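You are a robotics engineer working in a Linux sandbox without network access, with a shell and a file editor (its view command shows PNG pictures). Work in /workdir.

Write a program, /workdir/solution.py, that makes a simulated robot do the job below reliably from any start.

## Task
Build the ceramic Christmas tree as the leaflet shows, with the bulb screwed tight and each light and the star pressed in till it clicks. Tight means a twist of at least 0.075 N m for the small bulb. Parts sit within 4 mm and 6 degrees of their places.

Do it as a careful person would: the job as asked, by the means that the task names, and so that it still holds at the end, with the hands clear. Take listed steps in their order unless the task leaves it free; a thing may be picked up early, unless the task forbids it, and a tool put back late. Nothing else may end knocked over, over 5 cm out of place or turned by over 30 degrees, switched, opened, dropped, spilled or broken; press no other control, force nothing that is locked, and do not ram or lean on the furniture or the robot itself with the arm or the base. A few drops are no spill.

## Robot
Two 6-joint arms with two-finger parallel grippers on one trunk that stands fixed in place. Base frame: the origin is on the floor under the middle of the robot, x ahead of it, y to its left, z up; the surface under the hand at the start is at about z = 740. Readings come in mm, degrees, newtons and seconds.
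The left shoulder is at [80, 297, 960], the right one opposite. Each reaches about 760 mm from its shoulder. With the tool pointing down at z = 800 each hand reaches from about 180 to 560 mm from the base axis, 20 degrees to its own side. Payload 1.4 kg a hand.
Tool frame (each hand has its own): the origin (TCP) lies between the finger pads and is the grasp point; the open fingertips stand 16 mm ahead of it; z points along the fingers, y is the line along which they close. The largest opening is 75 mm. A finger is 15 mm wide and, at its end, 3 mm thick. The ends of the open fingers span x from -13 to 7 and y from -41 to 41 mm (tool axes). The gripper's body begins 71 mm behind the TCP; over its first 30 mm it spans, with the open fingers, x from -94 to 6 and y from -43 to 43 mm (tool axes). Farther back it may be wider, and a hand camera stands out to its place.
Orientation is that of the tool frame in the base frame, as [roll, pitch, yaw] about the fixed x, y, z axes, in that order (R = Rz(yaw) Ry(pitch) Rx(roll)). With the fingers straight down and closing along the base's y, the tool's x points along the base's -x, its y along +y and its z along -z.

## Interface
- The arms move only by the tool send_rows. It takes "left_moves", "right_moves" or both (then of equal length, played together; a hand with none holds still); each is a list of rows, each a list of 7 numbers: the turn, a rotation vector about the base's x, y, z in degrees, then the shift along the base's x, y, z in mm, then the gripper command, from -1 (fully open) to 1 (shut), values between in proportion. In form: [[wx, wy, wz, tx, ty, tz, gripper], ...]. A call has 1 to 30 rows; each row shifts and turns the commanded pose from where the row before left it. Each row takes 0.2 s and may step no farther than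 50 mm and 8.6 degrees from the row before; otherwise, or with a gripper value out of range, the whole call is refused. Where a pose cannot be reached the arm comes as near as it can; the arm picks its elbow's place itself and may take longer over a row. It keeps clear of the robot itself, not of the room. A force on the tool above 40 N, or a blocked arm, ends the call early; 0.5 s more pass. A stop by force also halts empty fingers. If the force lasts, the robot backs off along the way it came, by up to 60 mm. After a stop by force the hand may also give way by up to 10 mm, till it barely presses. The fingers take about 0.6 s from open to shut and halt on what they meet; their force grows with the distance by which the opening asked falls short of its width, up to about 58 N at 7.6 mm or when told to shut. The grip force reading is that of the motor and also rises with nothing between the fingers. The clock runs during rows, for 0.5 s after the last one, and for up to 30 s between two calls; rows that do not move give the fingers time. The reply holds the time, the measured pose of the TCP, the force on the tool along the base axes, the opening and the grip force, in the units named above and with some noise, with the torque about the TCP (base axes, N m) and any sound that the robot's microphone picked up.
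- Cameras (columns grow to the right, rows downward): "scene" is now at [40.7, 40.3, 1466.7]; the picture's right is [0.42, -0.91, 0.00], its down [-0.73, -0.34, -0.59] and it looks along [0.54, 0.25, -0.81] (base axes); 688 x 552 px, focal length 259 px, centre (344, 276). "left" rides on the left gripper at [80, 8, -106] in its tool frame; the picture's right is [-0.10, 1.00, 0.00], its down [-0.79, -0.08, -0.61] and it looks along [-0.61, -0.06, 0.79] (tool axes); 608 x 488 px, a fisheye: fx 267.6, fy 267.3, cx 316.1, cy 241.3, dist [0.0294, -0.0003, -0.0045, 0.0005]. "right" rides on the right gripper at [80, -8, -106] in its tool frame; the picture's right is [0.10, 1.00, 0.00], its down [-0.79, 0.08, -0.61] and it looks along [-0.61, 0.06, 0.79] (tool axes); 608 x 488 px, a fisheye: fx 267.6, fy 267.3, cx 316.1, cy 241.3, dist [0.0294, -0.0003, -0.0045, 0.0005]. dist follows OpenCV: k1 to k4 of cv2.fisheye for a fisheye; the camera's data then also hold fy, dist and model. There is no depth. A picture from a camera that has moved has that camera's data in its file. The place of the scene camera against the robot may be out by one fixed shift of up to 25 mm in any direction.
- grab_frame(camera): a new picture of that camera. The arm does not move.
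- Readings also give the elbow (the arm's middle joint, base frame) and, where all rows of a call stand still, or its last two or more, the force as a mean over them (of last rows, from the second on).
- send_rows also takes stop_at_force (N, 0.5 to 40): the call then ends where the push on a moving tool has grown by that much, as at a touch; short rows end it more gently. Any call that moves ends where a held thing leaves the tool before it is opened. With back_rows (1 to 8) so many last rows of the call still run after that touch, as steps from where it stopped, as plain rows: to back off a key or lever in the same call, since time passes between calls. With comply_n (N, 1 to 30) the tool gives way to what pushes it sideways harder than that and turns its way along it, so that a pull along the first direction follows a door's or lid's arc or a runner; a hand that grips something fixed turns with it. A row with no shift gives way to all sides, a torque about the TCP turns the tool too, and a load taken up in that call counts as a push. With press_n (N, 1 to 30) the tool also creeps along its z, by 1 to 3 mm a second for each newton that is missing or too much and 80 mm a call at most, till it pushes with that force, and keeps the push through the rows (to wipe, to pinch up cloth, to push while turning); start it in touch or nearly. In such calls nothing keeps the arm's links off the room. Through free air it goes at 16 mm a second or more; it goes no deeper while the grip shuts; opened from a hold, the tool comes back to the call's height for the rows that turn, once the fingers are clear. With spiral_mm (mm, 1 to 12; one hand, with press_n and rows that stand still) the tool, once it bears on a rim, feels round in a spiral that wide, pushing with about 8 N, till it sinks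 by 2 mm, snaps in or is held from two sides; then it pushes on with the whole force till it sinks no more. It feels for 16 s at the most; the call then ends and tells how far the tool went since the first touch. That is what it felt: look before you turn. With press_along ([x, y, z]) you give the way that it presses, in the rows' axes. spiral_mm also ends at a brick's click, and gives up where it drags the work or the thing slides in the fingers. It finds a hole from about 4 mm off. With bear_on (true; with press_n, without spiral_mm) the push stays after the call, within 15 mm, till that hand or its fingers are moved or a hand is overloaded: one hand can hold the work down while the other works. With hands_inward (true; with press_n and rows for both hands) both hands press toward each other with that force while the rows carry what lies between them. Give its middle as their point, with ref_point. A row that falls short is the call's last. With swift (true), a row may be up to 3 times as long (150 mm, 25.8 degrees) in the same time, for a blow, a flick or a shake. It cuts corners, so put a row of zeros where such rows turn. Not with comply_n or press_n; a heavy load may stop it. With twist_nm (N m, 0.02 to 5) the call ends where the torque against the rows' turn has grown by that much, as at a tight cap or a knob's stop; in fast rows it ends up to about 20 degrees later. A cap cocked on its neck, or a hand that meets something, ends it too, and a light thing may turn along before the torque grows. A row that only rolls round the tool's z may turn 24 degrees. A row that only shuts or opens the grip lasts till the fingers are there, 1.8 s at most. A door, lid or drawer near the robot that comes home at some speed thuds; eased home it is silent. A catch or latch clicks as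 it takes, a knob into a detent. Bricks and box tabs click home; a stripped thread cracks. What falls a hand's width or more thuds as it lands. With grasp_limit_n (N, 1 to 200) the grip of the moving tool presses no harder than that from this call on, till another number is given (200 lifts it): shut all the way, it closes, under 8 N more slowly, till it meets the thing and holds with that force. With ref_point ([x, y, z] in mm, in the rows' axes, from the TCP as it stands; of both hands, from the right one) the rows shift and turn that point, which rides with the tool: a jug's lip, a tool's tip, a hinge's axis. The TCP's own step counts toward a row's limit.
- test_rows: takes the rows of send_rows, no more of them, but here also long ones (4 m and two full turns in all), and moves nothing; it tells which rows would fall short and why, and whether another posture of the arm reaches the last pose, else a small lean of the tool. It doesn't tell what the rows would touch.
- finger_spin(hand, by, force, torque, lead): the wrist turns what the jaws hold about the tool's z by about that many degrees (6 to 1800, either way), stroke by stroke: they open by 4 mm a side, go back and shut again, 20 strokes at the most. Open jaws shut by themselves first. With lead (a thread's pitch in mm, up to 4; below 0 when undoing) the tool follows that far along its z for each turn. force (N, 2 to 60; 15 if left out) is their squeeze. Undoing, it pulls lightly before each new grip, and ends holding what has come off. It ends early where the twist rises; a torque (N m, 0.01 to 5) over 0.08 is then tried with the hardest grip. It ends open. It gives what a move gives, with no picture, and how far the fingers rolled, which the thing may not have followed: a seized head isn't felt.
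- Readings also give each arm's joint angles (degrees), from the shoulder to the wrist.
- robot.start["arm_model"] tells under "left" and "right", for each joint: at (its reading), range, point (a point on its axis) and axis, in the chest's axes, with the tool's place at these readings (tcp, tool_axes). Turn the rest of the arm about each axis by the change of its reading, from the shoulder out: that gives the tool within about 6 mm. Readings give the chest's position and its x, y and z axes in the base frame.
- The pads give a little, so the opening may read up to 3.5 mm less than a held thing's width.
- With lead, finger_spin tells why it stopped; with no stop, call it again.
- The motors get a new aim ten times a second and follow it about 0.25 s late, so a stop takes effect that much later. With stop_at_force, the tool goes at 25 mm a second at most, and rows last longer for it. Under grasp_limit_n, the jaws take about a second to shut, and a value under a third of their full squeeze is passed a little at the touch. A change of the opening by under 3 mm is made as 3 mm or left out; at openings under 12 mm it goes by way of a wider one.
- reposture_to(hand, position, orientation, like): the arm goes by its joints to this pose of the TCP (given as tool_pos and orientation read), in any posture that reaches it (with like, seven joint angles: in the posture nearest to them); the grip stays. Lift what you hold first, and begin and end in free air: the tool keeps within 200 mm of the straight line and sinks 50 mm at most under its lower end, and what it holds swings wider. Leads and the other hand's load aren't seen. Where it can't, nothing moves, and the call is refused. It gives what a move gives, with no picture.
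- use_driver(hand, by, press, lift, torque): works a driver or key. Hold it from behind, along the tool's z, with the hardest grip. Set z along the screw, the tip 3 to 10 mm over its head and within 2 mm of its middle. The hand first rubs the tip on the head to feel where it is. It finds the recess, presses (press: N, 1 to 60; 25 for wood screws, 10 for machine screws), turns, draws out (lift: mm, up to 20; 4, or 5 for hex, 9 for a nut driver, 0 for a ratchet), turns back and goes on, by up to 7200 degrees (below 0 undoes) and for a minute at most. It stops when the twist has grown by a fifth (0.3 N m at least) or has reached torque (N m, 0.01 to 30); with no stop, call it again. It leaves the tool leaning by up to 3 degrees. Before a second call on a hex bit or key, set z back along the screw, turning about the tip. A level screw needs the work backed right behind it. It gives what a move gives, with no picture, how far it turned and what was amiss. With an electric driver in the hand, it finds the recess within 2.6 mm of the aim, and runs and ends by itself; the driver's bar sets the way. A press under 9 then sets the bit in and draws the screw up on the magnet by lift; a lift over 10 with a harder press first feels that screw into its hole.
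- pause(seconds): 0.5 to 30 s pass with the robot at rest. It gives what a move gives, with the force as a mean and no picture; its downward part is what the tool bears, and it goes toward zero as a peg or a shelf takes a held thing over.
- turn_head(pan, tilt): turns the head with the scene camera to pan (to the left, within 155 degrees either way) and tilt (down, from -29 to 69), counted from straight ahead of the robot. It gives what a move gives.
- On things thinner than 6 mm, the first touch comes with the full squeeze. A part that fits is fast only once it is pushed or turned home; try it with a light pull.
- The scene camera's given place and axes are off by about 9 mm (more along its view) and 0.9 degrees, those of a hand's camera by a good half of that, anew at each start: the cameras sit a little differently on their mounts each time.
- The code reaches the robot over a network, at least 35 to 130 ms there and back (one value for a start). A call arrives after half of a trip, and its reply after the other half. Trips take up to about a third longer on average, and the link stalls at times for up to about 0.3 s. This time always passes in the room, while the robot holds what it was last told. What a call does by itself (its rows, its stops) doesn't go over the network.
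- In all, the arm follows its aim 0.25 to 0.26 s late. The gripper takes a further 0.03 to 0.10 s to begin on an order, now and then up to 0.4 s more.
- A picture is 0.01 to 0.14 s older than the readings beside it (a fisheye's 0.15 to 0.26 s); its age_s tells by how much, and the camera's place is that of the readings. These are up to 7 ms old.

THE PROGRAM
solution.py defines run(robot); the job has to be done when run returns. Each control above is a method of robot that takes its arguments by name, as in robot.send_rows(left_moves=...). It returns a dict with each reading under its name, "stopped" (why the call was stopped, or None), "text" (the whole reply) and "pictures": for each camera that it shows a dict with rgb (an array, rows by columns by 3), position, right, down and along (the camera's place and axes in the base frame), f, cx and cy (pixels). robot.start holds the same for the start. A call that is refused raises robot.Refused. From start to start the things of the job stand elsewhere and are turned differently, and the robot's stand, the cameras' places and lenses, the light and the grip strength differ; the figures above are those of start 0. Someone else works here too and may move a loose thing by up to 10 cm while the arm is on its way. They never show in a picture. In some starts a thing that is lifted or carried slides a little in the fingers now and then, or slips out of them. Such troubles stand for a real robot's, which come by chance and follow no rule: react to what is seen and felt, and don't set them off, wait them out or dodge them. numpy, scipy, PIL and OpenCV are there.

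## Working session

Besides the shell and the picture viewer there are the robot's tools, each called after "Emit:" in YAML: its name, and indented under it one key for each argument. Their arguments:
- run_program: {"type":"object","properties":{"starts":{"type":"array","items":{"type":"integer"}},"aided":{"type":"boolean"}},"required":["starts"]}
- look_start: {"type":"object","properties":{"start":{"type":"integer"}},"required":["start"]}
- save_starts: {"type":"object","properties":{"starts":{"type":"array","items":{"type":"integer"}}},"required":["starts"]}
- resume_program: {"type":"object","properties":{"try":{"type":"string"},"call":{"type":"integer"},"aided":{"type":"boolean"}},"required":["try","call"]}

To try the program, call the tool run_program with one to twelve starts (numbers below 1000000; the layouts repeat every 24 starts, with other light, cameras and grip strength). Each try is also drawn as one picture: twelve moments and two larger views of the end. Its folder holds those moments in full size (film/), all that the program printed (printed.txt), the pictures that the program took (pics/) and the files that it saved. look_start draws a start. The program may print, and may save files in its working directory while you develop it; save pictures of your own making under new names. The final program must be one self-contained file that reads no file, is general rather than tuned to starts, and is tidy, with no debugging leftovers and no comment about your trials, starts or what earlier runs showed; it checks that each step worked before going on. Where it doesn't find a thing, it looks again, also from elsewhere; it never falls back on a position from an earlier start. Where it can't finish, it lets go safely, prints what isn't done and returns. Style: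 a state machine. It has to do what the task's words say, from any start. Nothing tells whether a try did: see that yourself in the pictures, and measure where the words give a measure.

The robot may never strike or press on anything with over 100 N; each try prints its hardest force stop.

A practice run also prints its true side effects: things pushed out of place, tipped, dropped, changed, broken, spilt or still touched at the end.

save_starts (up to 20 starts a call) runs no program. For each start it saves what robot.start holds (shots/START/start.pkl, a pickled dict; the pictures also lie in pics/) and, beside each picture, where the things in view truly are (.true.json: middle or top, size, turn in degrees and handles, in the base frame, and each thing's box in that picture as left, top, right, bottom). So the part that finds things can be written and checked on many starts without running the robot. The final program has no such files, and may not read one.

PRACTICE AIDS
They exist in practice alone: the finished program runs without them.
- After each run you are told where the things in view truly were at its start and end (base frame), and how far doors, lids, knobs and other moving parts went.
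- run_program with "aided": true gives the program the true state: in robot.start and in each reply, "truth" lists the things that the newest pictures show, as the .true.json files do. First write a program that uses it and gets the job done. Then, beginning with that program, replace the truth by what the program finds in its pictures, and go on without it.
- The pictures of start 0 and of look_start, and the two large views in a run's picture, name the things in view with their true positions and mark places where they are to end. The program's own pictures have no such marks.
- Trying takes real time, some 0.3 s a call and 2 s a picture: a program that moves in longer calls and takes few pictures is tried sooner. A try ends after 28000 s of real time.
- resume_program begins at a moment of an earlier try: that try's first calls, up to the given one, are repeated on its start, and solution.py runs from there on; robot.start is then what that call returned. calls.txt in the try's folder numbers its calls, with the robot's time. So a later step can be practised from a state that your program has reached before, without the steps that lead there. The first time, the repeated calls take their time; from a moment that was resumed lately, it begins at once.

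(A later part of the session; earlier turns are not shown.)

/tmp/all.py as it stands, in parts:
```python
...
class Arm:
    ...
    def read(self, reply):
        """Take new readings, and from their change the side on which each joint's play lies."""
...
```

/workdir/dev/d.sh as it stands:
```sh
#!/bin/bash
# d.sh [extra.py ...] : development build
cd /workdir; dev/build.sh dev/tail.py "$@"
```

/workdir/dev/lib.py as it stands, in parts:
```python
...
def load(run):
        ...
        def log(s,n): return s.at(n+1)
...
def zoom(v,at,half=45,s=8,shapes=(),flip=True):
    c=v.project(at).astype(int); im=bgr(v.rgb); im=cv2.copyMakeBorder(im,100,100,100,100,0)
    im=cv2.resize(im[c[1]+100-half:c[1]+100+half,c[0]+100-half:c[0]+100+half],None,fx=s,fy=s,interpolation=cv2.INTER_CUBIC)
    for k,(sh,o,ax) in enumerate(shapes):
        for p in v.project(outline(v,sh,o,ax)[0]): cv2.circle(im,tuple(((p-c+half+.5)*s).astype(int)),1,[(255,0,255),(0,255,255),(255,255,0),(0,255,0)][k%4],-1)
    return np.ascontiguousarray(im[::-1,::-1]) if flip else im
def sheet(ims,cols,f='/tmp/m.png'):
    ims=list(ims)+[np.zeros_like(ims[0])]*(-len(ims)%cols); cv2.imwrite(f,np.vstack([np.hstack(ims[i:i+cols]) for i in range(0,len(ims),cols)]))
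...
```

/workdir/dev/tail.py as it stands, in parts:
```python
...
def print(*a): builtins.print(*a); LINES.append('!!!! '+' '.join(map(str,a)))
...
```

```bash
cd /workdir/runs; grep -n '!!!!' 046_start*/log.txt | cut -c1-170; grep -n -E '== |offset' 046_start180/log.txt | head -50 | cut -c1-230
```

```text
046_start168/log.txt:385:!!!! light: the yellow light lies otherwise than was thought
046_start168/log.txt:748:!!!! star: the star and its place are not seen well enough
046_start168/log.txt:754:!!!! recover: the right arm was stopped: out of reach
046_start168/log.txt:798:!!!! The tree is built.
046_start173/log.txt:22:!!!! clear: the left arm was stopped: stopped in row 15 (left hand): the held thing left the tool; the commanded pose is now the measured one
046_start173/log.txt:220:!!!! light: the right arm was stopped: stopped in row 10 (right hand): the held thing left the tool; the commanded pose is now the measured one
046_start173/log.txt:252:!!!! light: no open socket of the large tier is to be seen
046_start173/log.txt:277:!!!! light: no open socket of the large tier is to be seen
046_start173/log.txt:302:!!!! light: no open socket of the large tier is to be seen
046_start173/log.txt:327:!!!! light: no open socket of the large tier is to be seen
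046_start175/log.txt:323:!!!! stack: the left arm was stopped: stopped in row 6 (left hand): the held thing left the tool; the commanded pose is now the measured one
046_start175/log.txt:631:!!!! light: the right arm was stopped: stopped in row 8 (right hand): the held thing left the tool; the commanded pose is now the measured one
046_start175/log.txt:747:!!!! The tree is built.
046_start177/log.txt:572:!!!! light: a pose lies out of the left arm's reach
046_start177/log.txt:591:!!!! light: a pose lies out of the left arm's reach
046_start177/log.txt:610:!!!! light: a pose lies out of the left arm's reach
046_start177/log.txt:629:!!!! light: a pose lies out of the left arm's reach
046_start177/log.txt:648:!!!! light: a pose lies out of the left arm's reach
046_start178/log.txt:202:!!!! light: the right arm was stopped: stopped in row 24 (right hand): the held thing left the tool; the commanded pose is now the measured one
046_start178/log.txt:302:!!!! light: the right arm was stopped: stopped in row 4 (right hand): the held thing left the tool; the commanded pose is now the measured one
046_start178/log.txt:390:!!!! light: the right arm was stopped: stopped in row 11 (right hand): the held thing left the tool; the commanded pose is now the measured one
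046_start178/log.txt:423:!!!! light: the right arm was stopped: stopped in row 11 (right hand): the held thing left the tool; the commanded pose is now the measured one
046_start178/log.txt:486:!!!! light: the right arm was stopped: stopped in row 9 (right hand): the held thing left the tool; the commanded pose is now the measured one
046_start178/log.txt:568:!!!! light: no loose yellow light is to be seen
046_start178/log.txt:577:!!!! light: no yellow light lies so that it can be taken
046_start178/log.txt:586:!!!! light: no loose yellow light is to be seen
046_start178/log.txt:595:!!!! light: no loose yellow light is to be seen
046_start178/log.txt:604:!!!! light: no loose yellow light is to be seen
046_start179/log.txt:236:!!!! light: the red light lies otherwise than was thought
046_start179/log.txt:241:!!!! light: the red light lies otherwise than was thought
046_start179/log.txt:331:!!!! stack: the middle tier does not go down on its seat
046_start179/log.txt:404:!!!! light: the left arm was stopped: stopped in row 2 (right hand): the held thing left the tool; the commanded pose is now the measured one
046_start179/log.txt:455:!!!! light: the yellow light lies otherwise than was thought
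046_start179/log.txt:459:!!!! light: the left arm finds no clear way
046_start179/log.txt:509:!!!! light: the yellow light is not well in the fingers
046_start179/log.txt:561:!!!! light: no loose yellow light is to be seen
046_start179/log.txt:570:!!!! light: no loose yellow light is to be seen
046_start179/log.txt:579:!!!! light: no loose yellow light is to be seen
046_start179/log.txt:588:!!!! light: no loose yellow light is to be seen
046_start179/log.txt:597:!!!! light: no loose yellow light is to be seen
046_start180/log.txt:91:!!!! set_bulb: the bulb does not find its way in
046_start180/log.txt:135:!!!! set_bulb: the bulb does not find its way in
046_start180/log.txt:213:!!!! clear: the red light lies otherwise than was thought
046_start180/log.txt:219:!!!! clear: the red light lies otherwise than was thought
046_start180/log.txt:554:!!!! light: the yellow light does not find its way in
046_start180/log.txt:747:!!!! stack: the small tier is not where it was
046_start180/log.txt:760:!!!! stack: the small tier is not where it was
046_start180/log.txt:773:!!!! stack: the small tier is not where it was
046_start180/log.txt:809:!!!! stack: the small tier does not go down on its seat
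046_start180/log.txt:859:!!!! light: the blue light and its place are not seen well enough
046_start184/log.txt:483:!!!! light: the middle tier is not well in the fingers
046_start184/log.txt:486:!!!! recover: the right arm was stopped: stopped in row 7 (left hand): the held thing left the tool; the commanded pose is now the measured one
046_start184/log.txt:759:!!!! The tree is built.
046_start186/log.txt:433:!!!! light: the left arm was stopped: stopped in row 1 (left hand): the held thing left the tool; the commanded pose is now the measured one
046_start187/log.txt:67:!!!! tighten: a pose lies out of the left arm's reach
046_start187/log.txt:76:!!!! tighten: a pose lies out of the left arm's reach
046_start187/log.txt:91:!!!! tighten: a pose lies out of the left arm's reach
046_start187/log.txt:100:!!!! tighten: a pose lies out of the left arm's reach
046_start187/log.txt:109:!!!! tighten: a pose lies out of the left arm's reach
046_start189/log.txt:136:!!!! light: the red light lies otherwise than was thought
046_start189/log.txt:381:!!!! stack: the middle tier is not well in the fingers
046_start189/log.txt:541:!!!! light: the right arm was stopped: stopped in row 4 (right hand): the held thing left the tool; the commanded pose is now the measured one
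046_start189/log.txt:603:!!!! light: the left arm finds no clear way
046_start189/log.txt:707:!!!! light: the right arm was stopped: stopped in row 10 (right hand): the held thing left the tool; the commanded pose is now the measured one
046_start189/log.txt:742:!!!! light: the blue light and its place are not seen well enough
046_start189/log.txt:783:!!!! light: no blue light lies so that it can be taken
046_start189/log.txt:792:!!!! light: no blue light lies so that it can be taken
046_start189/log.txt:801:!!!! light: no blue light lies so that it can be taken
046_start189/log.txt:810:!!!! light: no blue light lies so that it can be taken
046_start189/log.txt:819:!!!! light: no blue light lies so that it can be taken
046_start191/log.txt:29:!!!! clear: the blue light is not well in the fingers
046_start191/log.txt:50:!!!! clear: the blue light lies otherwise than was thought
046_start191/log.txt:199:!!!! light: the red light does not click
046_start191/log.txt:221:!!!! light: the large tier is not where it was
046_start191/log.txt:241:!!!! light: the large tier is not where it was
046_start191/log.txt:263:!!!! light: the large tier is not well in the fingers
046_start191/log.txt:285:!!!! light: the large tier is not where it was
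1:   0 == calibrate t 0.0 real 0
4:  70 == choose t 152.8 real 299
5:  70 == plan t 152.8 real 299
6:  70 == clear t 152.8 real 301
33: 102 == shift t 228.4 real 391
47: 116 == clear t 250.5 real 415
48: 116 == choose t 250.5 real 416
49: 116 == set_bulb t 250.5 real 416
67: 139   offset miss [ -1.1  -4.3 -18.5] mouth [467.8 190.4 786.1]  d [ 1.9 -1.9 -0.9] 1.00 | d [-0.1  0.2 -0.5] 1.00 | g [ 0.3 -0.6 -2.1] 1.00 | g [-0.   0.3 -0.8] 1.00
69: 142   offset miss [ 9.8  1.1 -5.2] mouth [466.  191.6 785.1]  d [-1.8  1.2 -1. ] 0.91 | d [-0.1 -0.2  0.1] 0.94 | g [0.1 0.  0.4] 0.98 | g [-5.3 -4.7 -3.4] 0.50
71: 145   offset miss [-4.9  0.6 -2. ] mouth [466.6 191.7 787.2]  d [0.7 0.1 2.1] 0.93 | d [-0.   0.  -0.1] 0.92 | g [-0.1  0.  -0.1] 1.00 | g [-1.1 -0.3 -1.9] 0.91
73: 148   offset miss [-3.7  0.7 -1.7] mouth [466.7 191.5 786.9]  d [ 0.1 -0.1 -0.3] 0.99 | d [ 0.  -0.   0.1] 0.91 | g [0. 0. 0.] 1.00 | g [-0.2  0.8 -1.8] 0.81
75: 151   offset miss [-1.6  1.3 -2.3] mouth [465.9 192.1 787. ]  d [-0.8  0.6  0.1] 0.94 | d [-0.1 -0.1 -0.1] 0.94 | g [0. 0. 0.] 1.00 | g [ 0.2  1.4 -2.1] 0.84
77: 154   offset miss [ 8.7  0.7 -6.6] mouth [466.5 191.6 786.7]  d [ 0.6 -0.5 -0.2] 1.00 | d [0.  0.  0.1] 0.98 | g [0. 0. 0.] 1.00 | g [-6.2 -5.6 -4.1] 0.53
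79: 157   offset miss [-0.8  1.4 -6.2] mouth [465.4 192.4 786.4]  d [-1.1  0.8 -0.3] 1.00 | d [0.  0.  0.1] 0.98 | g [0. 0. 0.] 1.00 | g [-2.6 -1.3 -4. ] 0.69
81: 160   offset miss [-4.7 -0.2 -2.7] mouth [465.7 192.4 787.1]  d [0.2 0.  0.7] 0.90 | d [-0.3 -0.5  0.1] 0.91 | g [0. 0. 0.] 1.00 | g [-0.6  0.6 -2.4] 0.84
83: 163   offset miss [-1.5 -0.7 -2.8] mouth [466.3 192.  787.4]  d [ 0.6 -0.4  0.2] 0.90 | d [-0.  -0.  -0.1] 0.92 | g [0. 0. 0.] 1.00 | g [ 0.1  1.3 -2. ] 0.81
85: 166   offset miss [10.2  0.3 -5.9] mouth [465.4 192.6 787.1]  d [-0.8  0.6 -0.2] 0.91 | d [ 0.  -0.   0.1] 1.00 | g [-0.  -0.  -0.1] 1.00 | g [-5.7 -4.9 -3.9] 0.44
87: 169   offset miss [-4.   0.1 -4.9] mouth [465.9 192.2 787.1]  d [ 0.5 -0.4 -0.1] 1.00 | d [0.1 0.1 0.1] 1.00 | g [ 0.  -0.   0.1] 1.00 | g [-0.8  1.5 -4.6] 0.66
89: 172   offset miss [-2.4 -1.8 -4.2] mouth [466.5 191.6 786.7]  d [ 0.5 -0.5 -0.4] 0.93 | d [-0.1 -0.1 -0.1] 0.94 | g [-0.   0.  -0.1] 1.00 | g [-0.   1.5 -2.9] 0.84
92: 173 == recover t 319.8 real 563
99: 184 == survey t 344.6 real 590
100: 206 == choose t 379.7 real 640
101: 206 == set_bulb t 379.7 real 640
111: 219   offset miss [ -0.7  -4.4 -22.1] mouth [466.4 190.4 786.3]  d [ 2.  -1.9 -0.7] 1.00 | d [ 0.1  0.2 -0.3] 1.00 | g [-0.  -0.1 -0.5] 0.98 | g [-0.8 -0.9 -0.3] 1.00
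113: 222   offset miss [ 1.1 -1.3 -3.7] mouth [466.7 190.5 787.4]  d [0.3 0.1 1.1] 0.91 | d [ 0.   0.1 -0.1] 1.00 | g [0.1 0.  0.3] 1.00 | g [-0.6  0.2 -1.8] 0.70
115: 225   offset miss [ 8.3  0.9 -5.2] mouth [467.1 190.2 787.2]  d [ 0.4 -0.3 -0.2] 0.91 | d [-0.  -0.1  0.1] 0.97 | g [-0.  -0.  -0.1] 1.00 | g [-5.4 -5.1 -2.9] 0.48
117: 228   offset miss [-2.6  1.3 -3.2] mouth [466.3 190.9 787.7]  d [-0.8  0.7  0.5] 0.91 | d [ 0.1  0.1 -0.1] 0.99 | g [-0.1  0.  -0.1] 1.00 | g [-1.1 -0.4 -2. ] 0.76
119: 231   offset miss [-1.6  2.2 -2.7] mouth [465.4 191.5 787.3]  d [-0.9  0.6 -0.4] 0.90 | d [0.1 0.1 0.1] 0.99 | g [0.  0.  0.2] 1.00 | g [-0.8 -0.1 -1.8] 0.79
121: 234   offset miss [ 7.2  2.7 -4.6] mouth [465.  191.7 787.3]  d [-0.4  0.3  0. ] 0.91 | d [0. 0. 0.] 0.99 | g [ 0.  -0.   0.1] 1.00 | g [-5.8 -5.9 -2.6] 0.42
123: 237   offset miss [-3.1 -0.5 -3.5] mouth [465.4 191.5 787.5]  d [ 0.4 -0.3  0.2] 0.92 | d [ 0.   0.1 -0.1] 0.99 | g [-0.1  0.  -0.2] 1.00 | g [-1.1 -0.2 -2.3] 0.82
125: 240   offset miss [-0.8  0.2 -3.3] mouth [465.1 191.6 787.1]  d [-0.3  0.1 -0.4] 0.90 | d [ 0.  -0.   0.1] 0.94 | g [ 0.1 -0.   0.1] 1.00 | g [-0.7  0.4 -2.4] 0.73
127: 243   offset miss [ 3.  -0.7 -6.1] mouth [466.1 190.9 787.3]  d [ 1.  -0.7  0.1] 1.00 | d [0.1 0.1 0.1] 0.94 | g [-0.  -0.  -0.1] 1.00 | g [-1.1 -3.4  3.9] 0.52
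129: 246   offset miss [-0.9  0.1 -3.7] mouth [465.4 191.4 787.1]  d [-0.7  0.5 -0.1] 0.91 | d [-0.1 -0.  -0.1] 0.96 | g [-0.   0.   0.1] 1.00 | g [-1.9 -1.5 -1.7] 0.79
131: 249   offset miss [ 7.9 -0.8 -5.3] mouth [466.1 190.8 786.9]  d [ 0.7 -0.6 -0.3] 0.92 | d [0. 0. 0.] 0.97 | g [ 0. -0.  0.] 1.00 | g [-5.8 -6.  -2.4] 0.48
133: 252   offset miss [-4.5 -0.4 -2.1] mouth [465.9 191.1 787.5]  d [-0.2  0.3  0.7] 0.91 | d [0.1 0.1 0.1] 0.91 | g [-0.   0.  -0.1] 0.98 | g [-1.1 -0.7 -1.3] 0.79
136: 253 == recover t 432.4 real 758
143: 264 == survey t 457.1 real 781
144: 286 == choose t 493.0 real 842
145: 286 == set_bulb t 493.0 real 842
155: 299   offset miss [  1.9  -7.1 -18.2] mouth [466.8 190.2 785.6]  d [ 2.4 -2.5 -1.4] 1.00 | d [ 0.2  0.4 -0.3] 1.00 | g [ 0.1 -0.1 -0.1] 1.00 | g [-0.4 -0.3 -0.5] 1.00
157: 302   offset miss [ 9.6 -1.7 -4.3] mouth [466.4 190.9 787.2]  d [-0.4  0.7  1.6] 0.93 | d [ 0.  -0.   0.1] 0.93 | g [0.1 0.  0.4] 1.00 | g [-5.7 -6.  -1.9] 0.52
159: 305   offset miss [-5.7  1.8 -1.9] mouth [466.5 190.8 787. ]  d [ 0.1 -0.1 -0.1] 0.91 | d [-0.   0.  -0.1] 0.91 | g [-0.  -0.  -0.1] 1.00 | g [-0.9 -0.3 -1.7] 0.94
161: 308   offset miss [-3.8  2.3 -3.1] mouth [465.6 191.6 787.2]  d [-0.9  0.7  0.2] 0.92 | d [0.1 0.1 0.1] 1.00 | g [-0.   0.  -0.1] 1.00 | g [-0.4  1.1 -3. ] 0.76
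163: 311   offset miss [ 0.2  2.2 -4.8] mouth [465.4 191.7 787.3]  d [-0.2  0.2  0.1] 1.00 | d [0.1 0.  0.1] 0.96 | g [0. 0. 0.] 1.00 | g [-0.5 -2.9  4.3] 0.55
165: 314   offset miss [-0.6  0.9 -2.5] mouth [465.4 191.7 787.4]  d [ 0.1 -0.   0.1] 0.96 | d [-0.1 -0.1 -0.1] 0.93 | g [ 0.  -0.   0.1] 0.98 | g [-0.4  0.5 -1.8] 0.82
170: 319 == tighten t 537.9 real 957
208: 377 == choose t 755.3 real 1298
209: 377 == plan t 755.3 real 1298
210: 377 == clear t 755.3 real 1301
```

```bash
cd /workdir/dev; cat looks.py; cat ins.py | head -40
```

```text
# looks.py RUN... : cache the two views of every logged offset
from plot import *
import re
def collect(runs):
    out=[]
    for d in runs:
        run=os.path.basename(d); b,V,S=load(run); seq=None; ns=[e['n'] for e in V.entries]
        for l in open(d+'/log.txt'):
            m=re.match(r' *(\d+) == (\w+)',l)
            if m:
                seq=None; state=m.group(2); n0=int(m.group(1))
            if ' take ' in l and ' right ' in l: kind=l.split()[2]
            m=re.match(r' *(\d+) +offset miss \[(.*?)\] mouth \[(.*?)\] +\w \[(.*?)\]',l)
            if m:
                n=int(m.group(1)); miss,mouth,d0=[np.array(g.split(),float) for g in m.groups()[1:]]
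                if seq is None:
                    st=pickle.loads(S[max(k for k in S if k!='end' and k<=n)][1]).station
                    seq=dict(run=run,kind=kind,state=state,station=st,looks=[],guess=mouth-d0,ok=False); out.append(seq)
                i=ns.index(n+1); near,far=V[i-1],V[i]
                for v in (near,far): v.rgb=v.rgb.astype(np.float16)
                seq['looks'].append(dict(n=n,i=i,mouth=mouth,end=mouth-turn([0,0,st+180])@miss,miss=miss))
            if seq and 'heard: snap' in l: seq['ok']=True
    return out
if __name__=='__main__':
    out=collect(sorted(d for r in sys.argv[1:] for d in glob.glob(f'/workdir/runs/{r}*')))
    pickle.dump(out,open('/tmp/looks.pkl','wb')); print(len(out),collections.Counter((s['kind'],len(s['looks'])) for s in out))
# ins.py RUN : one line for each insertion attempt
from plot import *
import re,ast
def A(s): return np.array(s.split(),float)
rows=[]
for d in sorted(glob.glob(f'/workdir/runs/{sys.argv[1]}*')):
    run=os.path.basename(d); S=states(run); cur=None; looks=0
    for l in open(d+'/log.txt'):
        if ' take ' in l and ' right ' in l: kind=l.split()[2]; pitch=l.split()[-2]
        if ' == ' in l: cur=None; looks=0; st=None
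        m=re.match(r' *(\d+) +offset miss \[(.*?)\] mouth \[(.*?)\] (.*)',l)
        if m:
            n=int(m.group(1)); looks+=1
            if st is None: st=pickle.loads(S[max(k for k in S if k!='end' and k<=n)][1]).station
            cur=dict(run=run[-3:],n=n,kind=kind,pitch=pitch,looks=looks,miss=A(m.group(2)),mouth=A(m.group(3)),parts=[float(x.split()[-1]) for x in m.group(4).split('|')],dr=[],snap=False,R=turn([0,0,st+180]),depth=None)
        m=re.match(r' *(\d+) +drive r \[(.*?)\] (\S+) at \[(.*?)\] F \[(.*?)\] (.*)',l)
        if m and cur and m.group(3)!='0':
            if not cur['dr']: rows.append(cur)
            t=ast.literal_eval(m.group(6)); cur['dr'].append(((A(m.group(4))-cur['mouth'])@cur['R'],A(m.group(5))@cur['R'],t[0][2] if t else -1))
        if cur and 'heard: snap' in l: cur['snap']=True
        m=re.match(r' *\d+ +depth (\S+)',l)
        if m and cur: cur['depth']=float(m.group(1))
if __name__=='__main__':
  for r in rows:
    print(r['run'],'%4d'%r['n'],r['kind'][:3],r['pitch'],r['looks'],'miss',r['miss'].round(1),'far %.2f'%r['parts'][3],'at',r['dr'][0][0].round(1),'F',r['dr'][0][1].round(0),'d',r['depth'],'tilt',[x[2] for x in r['dr']],'' if r['snap'] else 'NO')
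```

```bash
cd /workdir/dev; cat plot.py sub.py resume.py; cat > t.py <<'E'
from plot import *
b,V,S=load('046_start180')
ims=[]
for n in (139,142,145,154,225,314):
    v=V.log(n); at=np.array([466,191,797.])
    ims.append(zoom(v,at,half=32,s=7))
sheet(ims,3)
E
python3 t.py
```

```text
from lib import *
def why(arm,pose,gap,ob,rise=45):
    p,R=pose; h=arm.hand(p+4*UP,R,gap); h[2*len(FINGER):,3]+=6; low=arm.solve(p,R,spare=4); high=None if low is None else arm.solve(p+rise*UP,R,low,spare=4)
    return round(ob.room(h),1), low is not None, high is not None and (round(ob.room(arm.body(high,gap))),round(ob.room(arm.body(low)[-6:])))
def plot(sc,site=None,k=.45,title=''):
    im=np.full((int(750*k),int(1400*k),3),230,np.uint8); f=lambda p:(int((950-p[1])*k),int((900-p[0])*k))
    for t in [sc.base,*sc.tiers]:
        if t.foot is not None: cv2.circle(im,f(t.foot),int((t.ring+(7 if t.count else -6))*k),(0,120,0) if t.count else (120,120,120),2)
    if site is not None: cv2.circle(im,f(site),int(96*k),(255,0,255),1)
    for top,yaw,half in sc.obstacles().boxes: cv2.polylines(im,[np.array([f(top+turn([0,0,yaw])@[half[0]*i,half[1]*j,0]) for i,j in((1,1),(1,-1),(-1,-1),(-1,1))])],True,(0,80,160))
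    for i,p in enumerate(sc.pieces):
        c=dict(red=(0,0,255),yellow=(0,190,220),blue=(255,0,0),bulb=(90,90,90),star=(0,140,255))[p.kind]
        cv2.line(im,f(p.foot),f(p.foot+p.length*p.axes[:,2]),c,4); cv2.circle(im,f(p.foot),2,(0,0,0),-1); cv2.putText(im,str(i),f(p.middle+[-25,-10,0]),0,.35,(0,0,0))
    cv2.putText(im,title,(5,15),0,.5,(0,0,0)); return im
def states(run):
    d=sorted(glob.glob(f'/workdir/runs/{run}*'),key=len)[0]; return pickle.load(open(d+'/log.pkl','rb'))['states']
def at(run,n): return pickle.loads(states(run)[n][1])
def sub(f,a,b,n=1):
    f='/workdir/dev/'+f; s=open(f).read(); assert s.count(a)>=1,(f,a); assert n==0 or s.count(a)==1,('many',f,a); open(f,'w').write(s.replace(a,b))
def cut(f,a,b,new):
    f='/workdir/dev/'+f; s=open(f).read(); i=s.index(a); j=s.index(b,i) if b else len(s); open(f,'w').write(s[:i]+new+s[j:])
# resume.py run call [stop-expression] : dev build that resumes at the last state boundary at or before call
import sys,glob,pickle,base64,subprocess
d=sorted(glob.glob(f'/workdir/runs/{sys.argv[1]}*'),key=len)[0]; S=pickle.load(open(d+'/log.pkl','rb'))['states']
n=max(k for k in S if k!='end' and k<=int(sys.argv[2]))
open('/tmp/res.py','w').write(f'RESUME=({n},{S[n][0]!r},{base64.b64encode(S[n][1])!r})\n'+(f'def STOP(b,state): return {sys.argv[3]}\n' if len(sys.argv)>3 else ''))
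subprocess.run(['/workdir/dev/d.sh','/tmp/res.py']); print(d,n,S[n][0])
```

View /tmp/m.png

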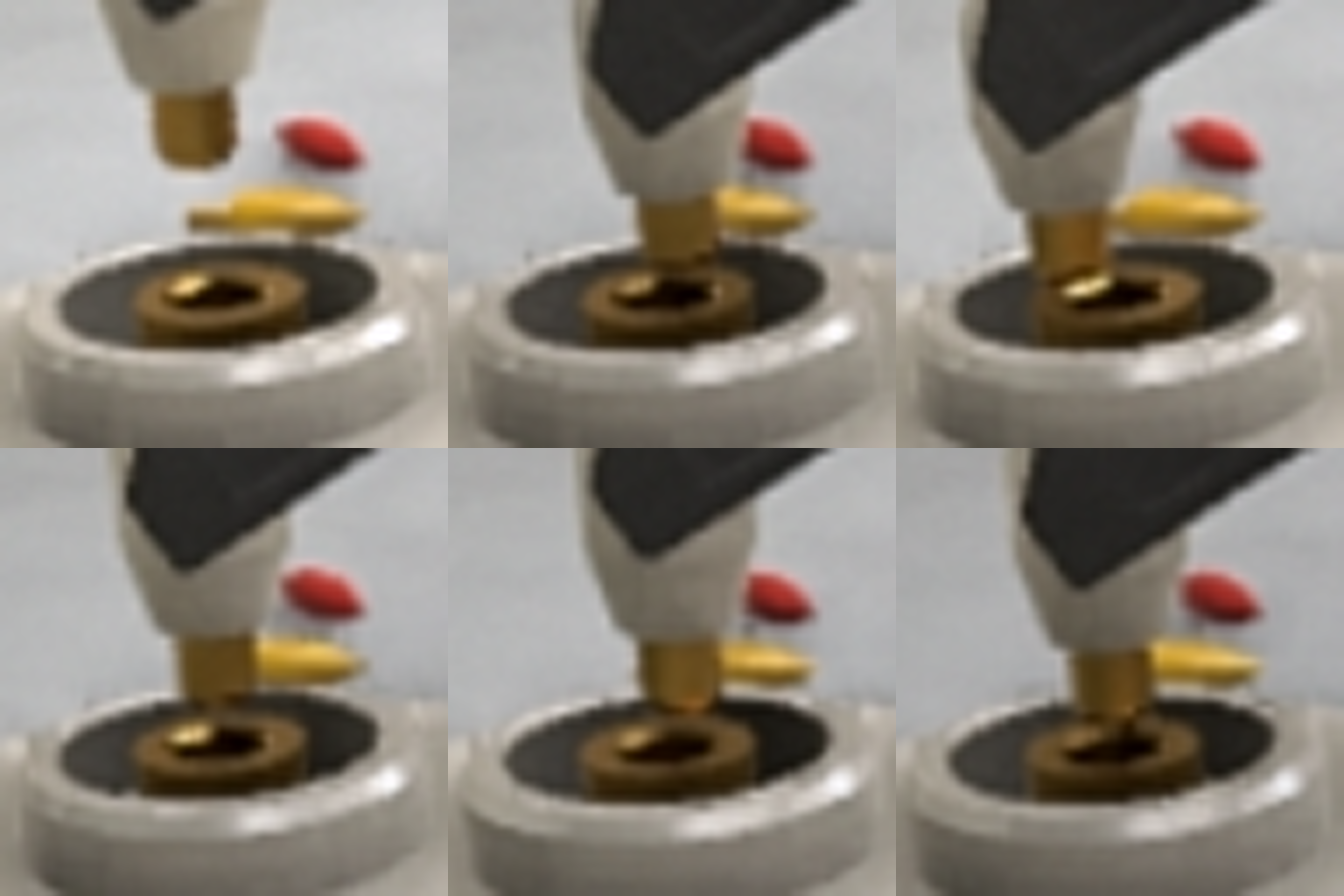

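```bash
cd /workdir/dev; cat > t.py <<'E'
from plot import *
import re
A=lambda s:np.array(s.split(),float)
rows=[]
for d in sorted(glob.glob('/workdir/runs/04[56]*')):
    first=None
    for l in open(d+'/log.txt'):
        if ' == ' in l: first=None; k=0
        m=re.match(r' *(\d+) +offset (miss|FAILED)(.*)',l)
        if m:
            g=re.findall(r"(\w) \[([^\]]*)\] (\d\.\d\d)",m.group(3))[-4:]
            if len(g)<4: continue
            o=[A(x[1]) for x in g]; p=[float(x[2]) for x in g]
            if first is None: first=o[3]
            rows.append((d[-3:],int(m.group(1)),g[3][0],k,np.linalg.norm(o[3]),np.linalg.norm(o[3]-first),p,[np.linalg.norm(x) for x in o],m.group(2))); k+=1
for c in 'grybd':
    for name,sel in (('first',lambda r:r[3]==0),('later',lambda r:r[3]>0)):
        R=[r for r in rows if r[2]==c and sel(r)]
        if R: print(c,name,len(R),'far off pct',np.percentile([r[4] for r in R],[50,90,97,100]),'vs first',np.percentile([r[5] for r in R],[50,90,97,100]),'part',np.percentile([r[6][3] for r in R],[0,3,10,50]),'near end off',np.percentile([r[7][2] for r in R],[50,97,100]),'near mouth',np.percentile([r[7][0] for r in R],[50,97,100]))
for r in rows:
    if r[2]!='g' and (r[8]=='FAILED' or r[5]>3.5 or min(r[6])<0.5): print(r[:4],round(r[4],1),round(r[5],1),r[6],np.round(r[7],1),r[8])
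E
python3 t.py; sed -n '520,554p' ../runs/046_start180/log.txt | cut -c1-220
```

```text
g first 23 far off pct [1.44 2.27 2.4  2.52] vs first [0. 0. 0. 0.] part [0.74 0.81 0.92 1.  ] near end off [1.27 2.65 3.06] near mouth [2.85 7.39 7.82]
g later 101 far off pct [2.49 4.94 8.49 9.31] vs first [1.79 4.42 7.74 9.17] part [0.42 0.48 0.69 0.85] near end off [0.1  0.64 1.43] near mouth [0.79 2.02 2.38]
r first 100 far off pct [1.01 2.27 3.72 4.26] vs first [0. 0. 0. 0.] part [0.58 0.64 0.68 0.78] near end off [1.02 3.57 5.5 ] near mouth [1.85 4.87 9.95]
r later 265 far off pct [ 1.02  2.32  3.47 11.28] vs first [ 0.68  1.35  1.78 12.32] part [0.43 0.56 0.64 0.75] near end off [0.1  0.3  0.71] near mouth [0.77 1.88 2.78]
y first 85 far off pct [ 1.2   4.79  8.22 10.9 ] vs first [0. 0. 0. 0.] part [0.4  0.53 0.59 0.75] near end off [1.08 3.72 4.81] near mouth [ 3.26  7.81 11.58]
y later 220 far off pct [ 1.36  5.05  7.15 10.23] vs first [ 0.79  7.71 11.06 21.12] part [0.27 0.51 0.57 0.71] near end off [0.17 1.24 3.46] near mouth [ 0.71  2.42 11.2 ]
b first 43 far off pct [1.74 4.44 5.4  6.2 ] vs first [0. 0. 0. 0.] part [0.33 0.38 0.55 0.61] near end off [1.16 3.47 5.95] near mouth [ 6.64 10.02 12.36]
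b later 92 far off pct [1.65 3.1  4.76 5.15] vs first [0.76 1.29 1.45 1.71] part [0.23 0.43 0.54 0.62] near end off [0.1  0.3  0.32] near mouth [0.7  1.93 2.63]
('145', 337, 'r', 1) 9.0 12.3 [1.0, 1.0, 1.0, 0.5] [ 0.6 11.6  0.3  9. ] miss
('145', 343, 'r', 3) 7.3 10.3 [0.99, 1.0, 0.99, 0.43] [1.3 1.6 0.1 7.3] FAILED
('145', 896, 'y', 1) 5.7 8.4 [0.84, 1.0, 0.93, 0.72] [11.2  3.   1.3  5.7] miss
('145', 899, 'y', 2) 6.7 9.3 [0.9, 0.88, 0.97, 0.76] [2.2 6.5 0.6 6.7] miss
('145', 902, 'y', 3) 10.2 21.1 [0.89, 1.0, 0.94, 0.27] [ 0.7 10.2  0.1 10.2] FAILED
('145', 957, 'y', 1) 2.3 0.5 [0.93, 1.0, 0.96, 0.46] [0.9 1.8 0.  2.3] miss
('145', 1285, 'y', 2) 6.7 1.2 [0.61, 0.42, 0.86, 0.7] [2.7 6.7 0.8 6.7] FAILED
('146', 368, 'r', 2) 11.3 12.3 [0.96, 1.0, 0.88, 0.58] [ 0.3  8.9  0.1 11.3] miss
('146', 1218, 'y', 0) 2.8 0.0 [0.76, 0.48, 0.88, 0.89] [2.5 3.1 0.9 2.8] miss
('146', 1221, 'y', 1) 3.5 0.8 [0.65, 0.38, 0.88, 0.83] [2.8 4.1 0.4 3.5] FAILED
('147', 471, 'r', 4) 1.1 2.0 [0.91, 1.0, 1.0, 0.48] [0.6 0.9 0.2 1.1] miss
('147', 1062, 'y', 0) 6.9 0.0 [0.72, 0.46, 0.78, 0.83] [1.5 6.1 1.1 6.9] miss
('147', 1065, 'y', 1) 5.0 4.9 [0.65, 0.46, 0.78, 0.79] [3.7 6.9 0.1 5. ] miss
('150', 764, 'y', 1) 6.3 7.1 [0.99, 1.0, 0.9, 0.5] [1.6 1.1 0.1 6.3] miss
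('150', 770, 'y', 3) 7.9 8.2 [1.0, 1.0, 0.94, 0.51] [0.9 1.3 0.4 7.9] miss
('150', 776, 'y', 5) 5.9 6.3 [1.0, 1.0, 0.99, 0.51] [1.4 1.2 0.1 5.9] miss
('150', 782, 'y', 7) 8.1 8.7 [1.0, 1.0, 0.9, 0.49] [0.9 1.1 0.4 8.1] miss
('150', 837, 'y', 1) 4.4 2.3 [1.0, 1.0, 0.85, 0.39] [0.8 1.  0.1 4.4] FAILED
('152', 1037, 'y', 0) 2.4 0.0 [0.74, 0.34, 0.84, 0.83] [3.2 3.8 0.8 2.4] FAILED
('168', 737, 'y', 1) 1.2 8.7 [0.95, 1.0, 0.93, 0.67] [0.2 0.  0.4 1.2] miss
('168', 740, 'y', 2) 1.2 8.7 [0.93, 1.0, 0.91, 0.6] [0.5 0.3 0.7 1.2] miss
('168', 743, 'y', 3) 0.3 7.7 [0.94, 1.0, 0.9, 0.62] [0.2 0.  0.1 0.3] miss
('168', 746, 'y', 4) 0.7 6.9 [0.94, 1.0, 0.87, 0.69] [0.8 0.1 0.2 0.7] miss
('168', 1022, 'y', 0) 10.4 0.0 [0.78, 0.8, 0.83, 0.4] [ 2.   0.6  1.  10.4] miss
('168', 1025, 'y', 1) 10.1 0.8 [0.74, 0.78, 0.76, 0.27] [ 2.1  0.4  3.5 10.1] FAILED
('177', 696, 'y', 1) 5.8 1.5 [1.0, 0.93, 0.87, 0.48] [0.9 0.8 0.7 5.8] miss
('180', 773, 'y', 1) 5.0 10.9 [0.94, 1.0, 0.99, 0.79] [0.8 0.1 0.5 5. ] miss
('180', 776, 'y', 2) 7.3 12.2 [0.88, 1.0, 1.0, 0.6] [1.2 0.2 0.  7.3] miss
('180', 779, 'y', 3) 3.0 10.4 [0.92, 1.0, 0.96, 0.57] [1.3 0.  0.5 3. ] miss
('180', 782, 'y', 4) 4.7 9.9 [0.94, 1.0, 0.91, 0.81] [1.6 0.  0.2 4.7] miss
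('180', 785, 'y', 5) 7.1 12.1 [0.91, 1.0, 0.94, 0.74] [1.9 0.1 0.1 7.1] miss
('180', 788, 'y', 6) 2.9 10.5 [0.94, 1.0, 1.0, 0.57] [1.  0.  0.2 2.9] miss
('180', 791, 'y', 7) 6.2 11.8 [0.95, 1.0, 0.97, 0.83] [0.5 0.2 0.2 6.2] miss
('180', 794, 'y', 8) 7.2 12.1 [0.92, 1.0, 0.96, 0.68] [1.  0.1 0.1 7.2] miss
('180', 797, 'y', 9) 3.2 10.8 [0.94, 1.0, 0.91, 0.58] [0.9 0.  0.1 3.2] miss
('180', 800, 'y', 10) 5.6 11.3 [0.92, 1.0, 0.96, 0.85] [1.2 0.  0.3 5.6] miss
('180', 803, 'y', 11) 6.8 11.8 [0.94, 1.0, 0.93, 0.87] [1.2 0.3 0.2 6.8] miss
('180', 933, 'y', 1) 0.4 8.1 [0.97, 1.0, 1.0, 0.85] [0.4 0.  0.8 0.4] miss
('180', 936, 'y', 2) 0.4 8.2 [0.97, 1.0, 1.0, 0.75] [0.5 0.  0.2 0.4] miss
('180', 939, 'y', 3) 0.7 7.8 [0.98, 1.0, 1.0, 0.81] [0.4 0.  0.4 0.7] miss
('180', 942, 'y', 4) 0.7 8.0 [0.99, 1.0, 1.0, 0.8] [1.2 0.1 0.2 0.7] miss
('180', 945, 'y', 5) 0.9 7.7 [0.95, 1.0, 1.0, 0.89] [0.7 0.  0.4 0.9] miss
('180', 1280, 'b', 0) 4.5 0.0 [0.97, 1.0, 1.0, 0.33] [7.5 0.1 0.7 4.5] miss
('180', 1283, 'b', 1) 4.8 0.5 [0.97, 1.0, 0.96, 0.3] [1.5 0.4 0.2 4.8] miss
('180', 1286, 'b', 2) 4.7 0.5 [0.96, 1.0, 1.0, 0.29] [1.6 0.4 0.2 4.7] FAILED
('184', 890, 'b', 1) 3.5 0.8 [1.0, 1.0, 0.97, 0.49] [0.5 0.2 0.3 3.5] miss
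('189', 1075, 'b', 0) 6.2 0.0 [0.96, 1.0, 1.0, 0.33] [8.7 0.3 0.4 6.2] miss
('189', 1078, 'b', 1) 5.2 1.1 [0.93, 1.0, 0.94, 0.23] [1.8 0.1 0.1 5.2] FAILED
('189', 1135, 'b', 1) 3.6 0.5 [0.93, 0.94, 0.96, 0.48] [0.7 0.2 0.1 3.6] miss
('191', 318, 'r', 1) 3.6 0.7 [0.95, 1.0, 0.92, 0.49] [0.7 0.5 0.1 3.6] miss
 754   descend r at [442.7   2.7 775.1] err [-0.1 -0.9  0.3] F [ 0.1 -1.2  1.3]
 755   jaws r 0 -> 10.7 (52 N) F [-1.6 -2.4  2.4]
 756   lift r gap 10.7 F [ 1.2  0.7 -0.9]
 758  take middle tier [491.7 173.7 892.8] left 3 25 69.0
 760   again middle tier True [492.9 173.9 891.8] d [ 1.2  0.2 -1. ] yaw -89.9 -2.9 [([497.0, 157.0, 866.0], -91.0, 0, [833.0, 899.0])]
 761   jaws l 69 -> 68.5 (0 N) F [-1.1  0.4 -0.6]
 762   descend l at [488.6 173.7 900.9] err [ 0.3  0.3 -0.3] F [-0.1  0.   1.4]
 763   jaws l 0 -> 32.6 (52 N) F [-5.7  1.4  7.3]
 765   drive l [0. 0. 0.] 9 at [486.5 179.8 893. ] F [-0.8  0.9  3.5] [([496.0, 157.0, 866.0], -131.0, 0, [833.0, 899.0])]
 766   drive l [0. 0. 0.] 20 at [483.6 180.3 890.1] F [ 3.3 -0.9 16.5] [([496.0, 157.0, 866.0], -131.0, 0, [833.0, 899.0])]
 770   offset miss [ -2.5   1.4 -18.5] mouth [453.7 121.  855. ]  w [-1.7  2.5  2.4] 0.91 | d [ 0.2 -0.1  0.2] 1.00 | y [0.  0.3 1.5] 0.94 | y [-1.   4.3 -6.6] 0.77
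 771   descend r at [444.8 110.9 885.2] err [ 0.6 -0.5  0.5] F [-0.9  0.2 -0.4]
 773   offset miss [-2.8  0.9 -2.8] mouth [453.2 121.5 855.4]  w [-0.4  0.5  0.4] 0.94 | d [-0.1 -0.  -0. ] 1.00 | y [-0.3  0.2 -0.4] 0.99 | y [4.7 0.4 1.8] 0.79
 774   descend r at [441.6 108.7 886.4] err [ 0.1 -0.2  0.9] F [0.1 0.4 1.3]
 776   offset miss [-1.5  0.1 -3. ] mouth [452.8 122.1 856.3]  w [-0.5  0.6  0.9] 0.88 | d [0.2 0.  0. ] 1.00 | y [0. 0. 0.] 1.00 | y [7. 1. 2.] 0.60
 777   descend r at [440.6 107.6 887. ] err [ 0.5 -0.1 -1. ] F [-0.2 -0.1  0.8]
 779   offset miss [ 9.4 -0.2 -4. ] mouth [453.7 121.3 855.9]  w [ 0.9 -0.8 -0.4] 0.92 | d [0. 0. 0.] 1.00 | y [ 0.4 -0.3  0.2] 0.96 | y [-1.5 -1.9  1.7] 0.57
 780   descend r at [444.  111.3 887. ] err [0.2 0.5 0.5] F [-0.6 -0.6  1.5]
 782   offset miss [-2.9  0.6 -4.5] mouth [452.5 122.3 855.9]  w [-1.2  1.  -0.1] 0.94 | d [ 0. -0.  0.] 1.00 | y [-0.1  0.1  0.1] 0.91 | y [4.5 1.  1. ] 0.81
 783   descend r at [442.2 109.8 886.7] err [ 0.6 -0.5  0.6] F [-0.1 -0.3  0.6]
 785   offset miss [-2.5 -0.6 -3.5] mouth [453.9 121.2 856.2]  w [ 1.5 -1.1  0.3] 0.91 | d [ 0.1  0.  -0. ] 1.00 | y [ 0.1 -0.1  0. ] 0.94 | y [6.8 0.9 2. ] 0.74
 786   descend r at [441.1 107.9 887. ] err [-0.4  0.   0.2] F [-0.1 -0.7  0.7]
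 788   offset miss [ 9.1 -0.1 -4.5] mouth [453.2 121.9 856.5]  w [-0.7  0.7  0.3] 0.94 | d [ 0. -0.  0.] 1.00 | y [-0.  -0.  -0.2] 1.00 | y [-1.2 -1.9  1.9] 0.57
 789   descend r at [444.3 111.5 886.7] err [-0.4 -0.3  0.2] F [0.4 0.8 1.3]
 791   offset miss [-3.3 -0.6 -3. ] mouth [453.6 121.6 856.5]  w [ 0.4 -0.3  0. ] 0.95 | d [-0.2 -0.1  0. ] 1.00 | y [ 0.1 -0.   0.2] 0.97 | y [5.8 0.5 2.2] 0.83
 792   descend r at [442.9 109.3 887.3] err [-0.9  0.2 -0.1] F [-0.5 -0.7 -0.1]
 794   offset miss [-2.3 -0.1 -3.5] mouth [452.8 122.2 856.2]  w [-0.8  0.6 -0.3] 0.92 | d [ 0.1  0.1 -0. ] 1.00 | y [-0.1  0.1  0. ] 0.96 | y [6.8 1.  2. ] 0.68
 795   descend r at [441.6 107.9 887.6] err [-0.9 -0.5  0. ] F [-0.2 -0.3  0.9]
 797   offset miss [ 9.5 -0.1 -5.1] mouth [453.6 121.6 856.5]  w [ 0.7 -0.5  0.3] 0.94 | d [0. 0. 0.] 1.00 | y [ 0.1 -0.1  0. ] 0.91 | y [-1.2 -2.1  2.1] 0.58
 798   descend r at [445.  111.6 886.9] err [-0.9 -0.3  0.3] F [-0.2 -0.8  1.4]
 800   offset miss [-2.8  0.5 -2.8] mouth [452.8 122.4 856.9]  w [-0.8  0.8  0.4] 0.92 | d [0. 0. 0.] 1.00 | y [-0.2  0.2 -0.2] 0.96 | y [5.2 0.4 2. ] 0.85
 801   descend r at [443.3 110.1 887.7] err [ 0.1  0.7 -1.1] F [ 0.9  0.1 -0.1]
 803   offset miss [-3.6 -0.7 -2.8] mouth [453.4 121.7 856.2]  w [ 0.6 -0.7 -0.7] 0.94 | d [-0.2 -0.2  0.1] 1.00 | y [ 0.2 -0.1  0.1] 0.93 | y [6.5 0.9 1.9] 0.87
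 804   descend r at [441.7 107.8 888.4] err [-0.4 -0.  -0.7] F [0.2 0.3 1.5]
!!!! light: the yellow light does not find its way in
```

```bash
cd /workdir/dev; cat > t.py <<'E'
from plot import *
import re
A=lambda s:np.array(s.split(),float)
ims=[]
for run,ns in (('046_start180',(770,773,930,1280)),('046_start189',(1075,1135)),('046_start168',(734,1022)),('045_start150',(764,837)),('046_start177',(696,)),('046_start191',(318,))):
    b,V,S=load(run); L=open(glob.glob(f'/workdir/runs/{run}/log.txt')[0]).read()
    for n in ns:
        m=re.search(r' *%d +offset miss \[(.*?)\] mouth \[(.*?)\]'%n,L)
        if not m: print('no',run,n); continue
        v=V.log(n); im=zoom(v,A(m.group(2))+[0,0,16],half=33,s=5); cv2.putText(im,run[-3:]+' %d'%n,(5,15),0,.5,(255,255,255)); ims.append(im)
sheet(ims,4)
E
python3 t.py
```

```text
no 045_start150 837
```

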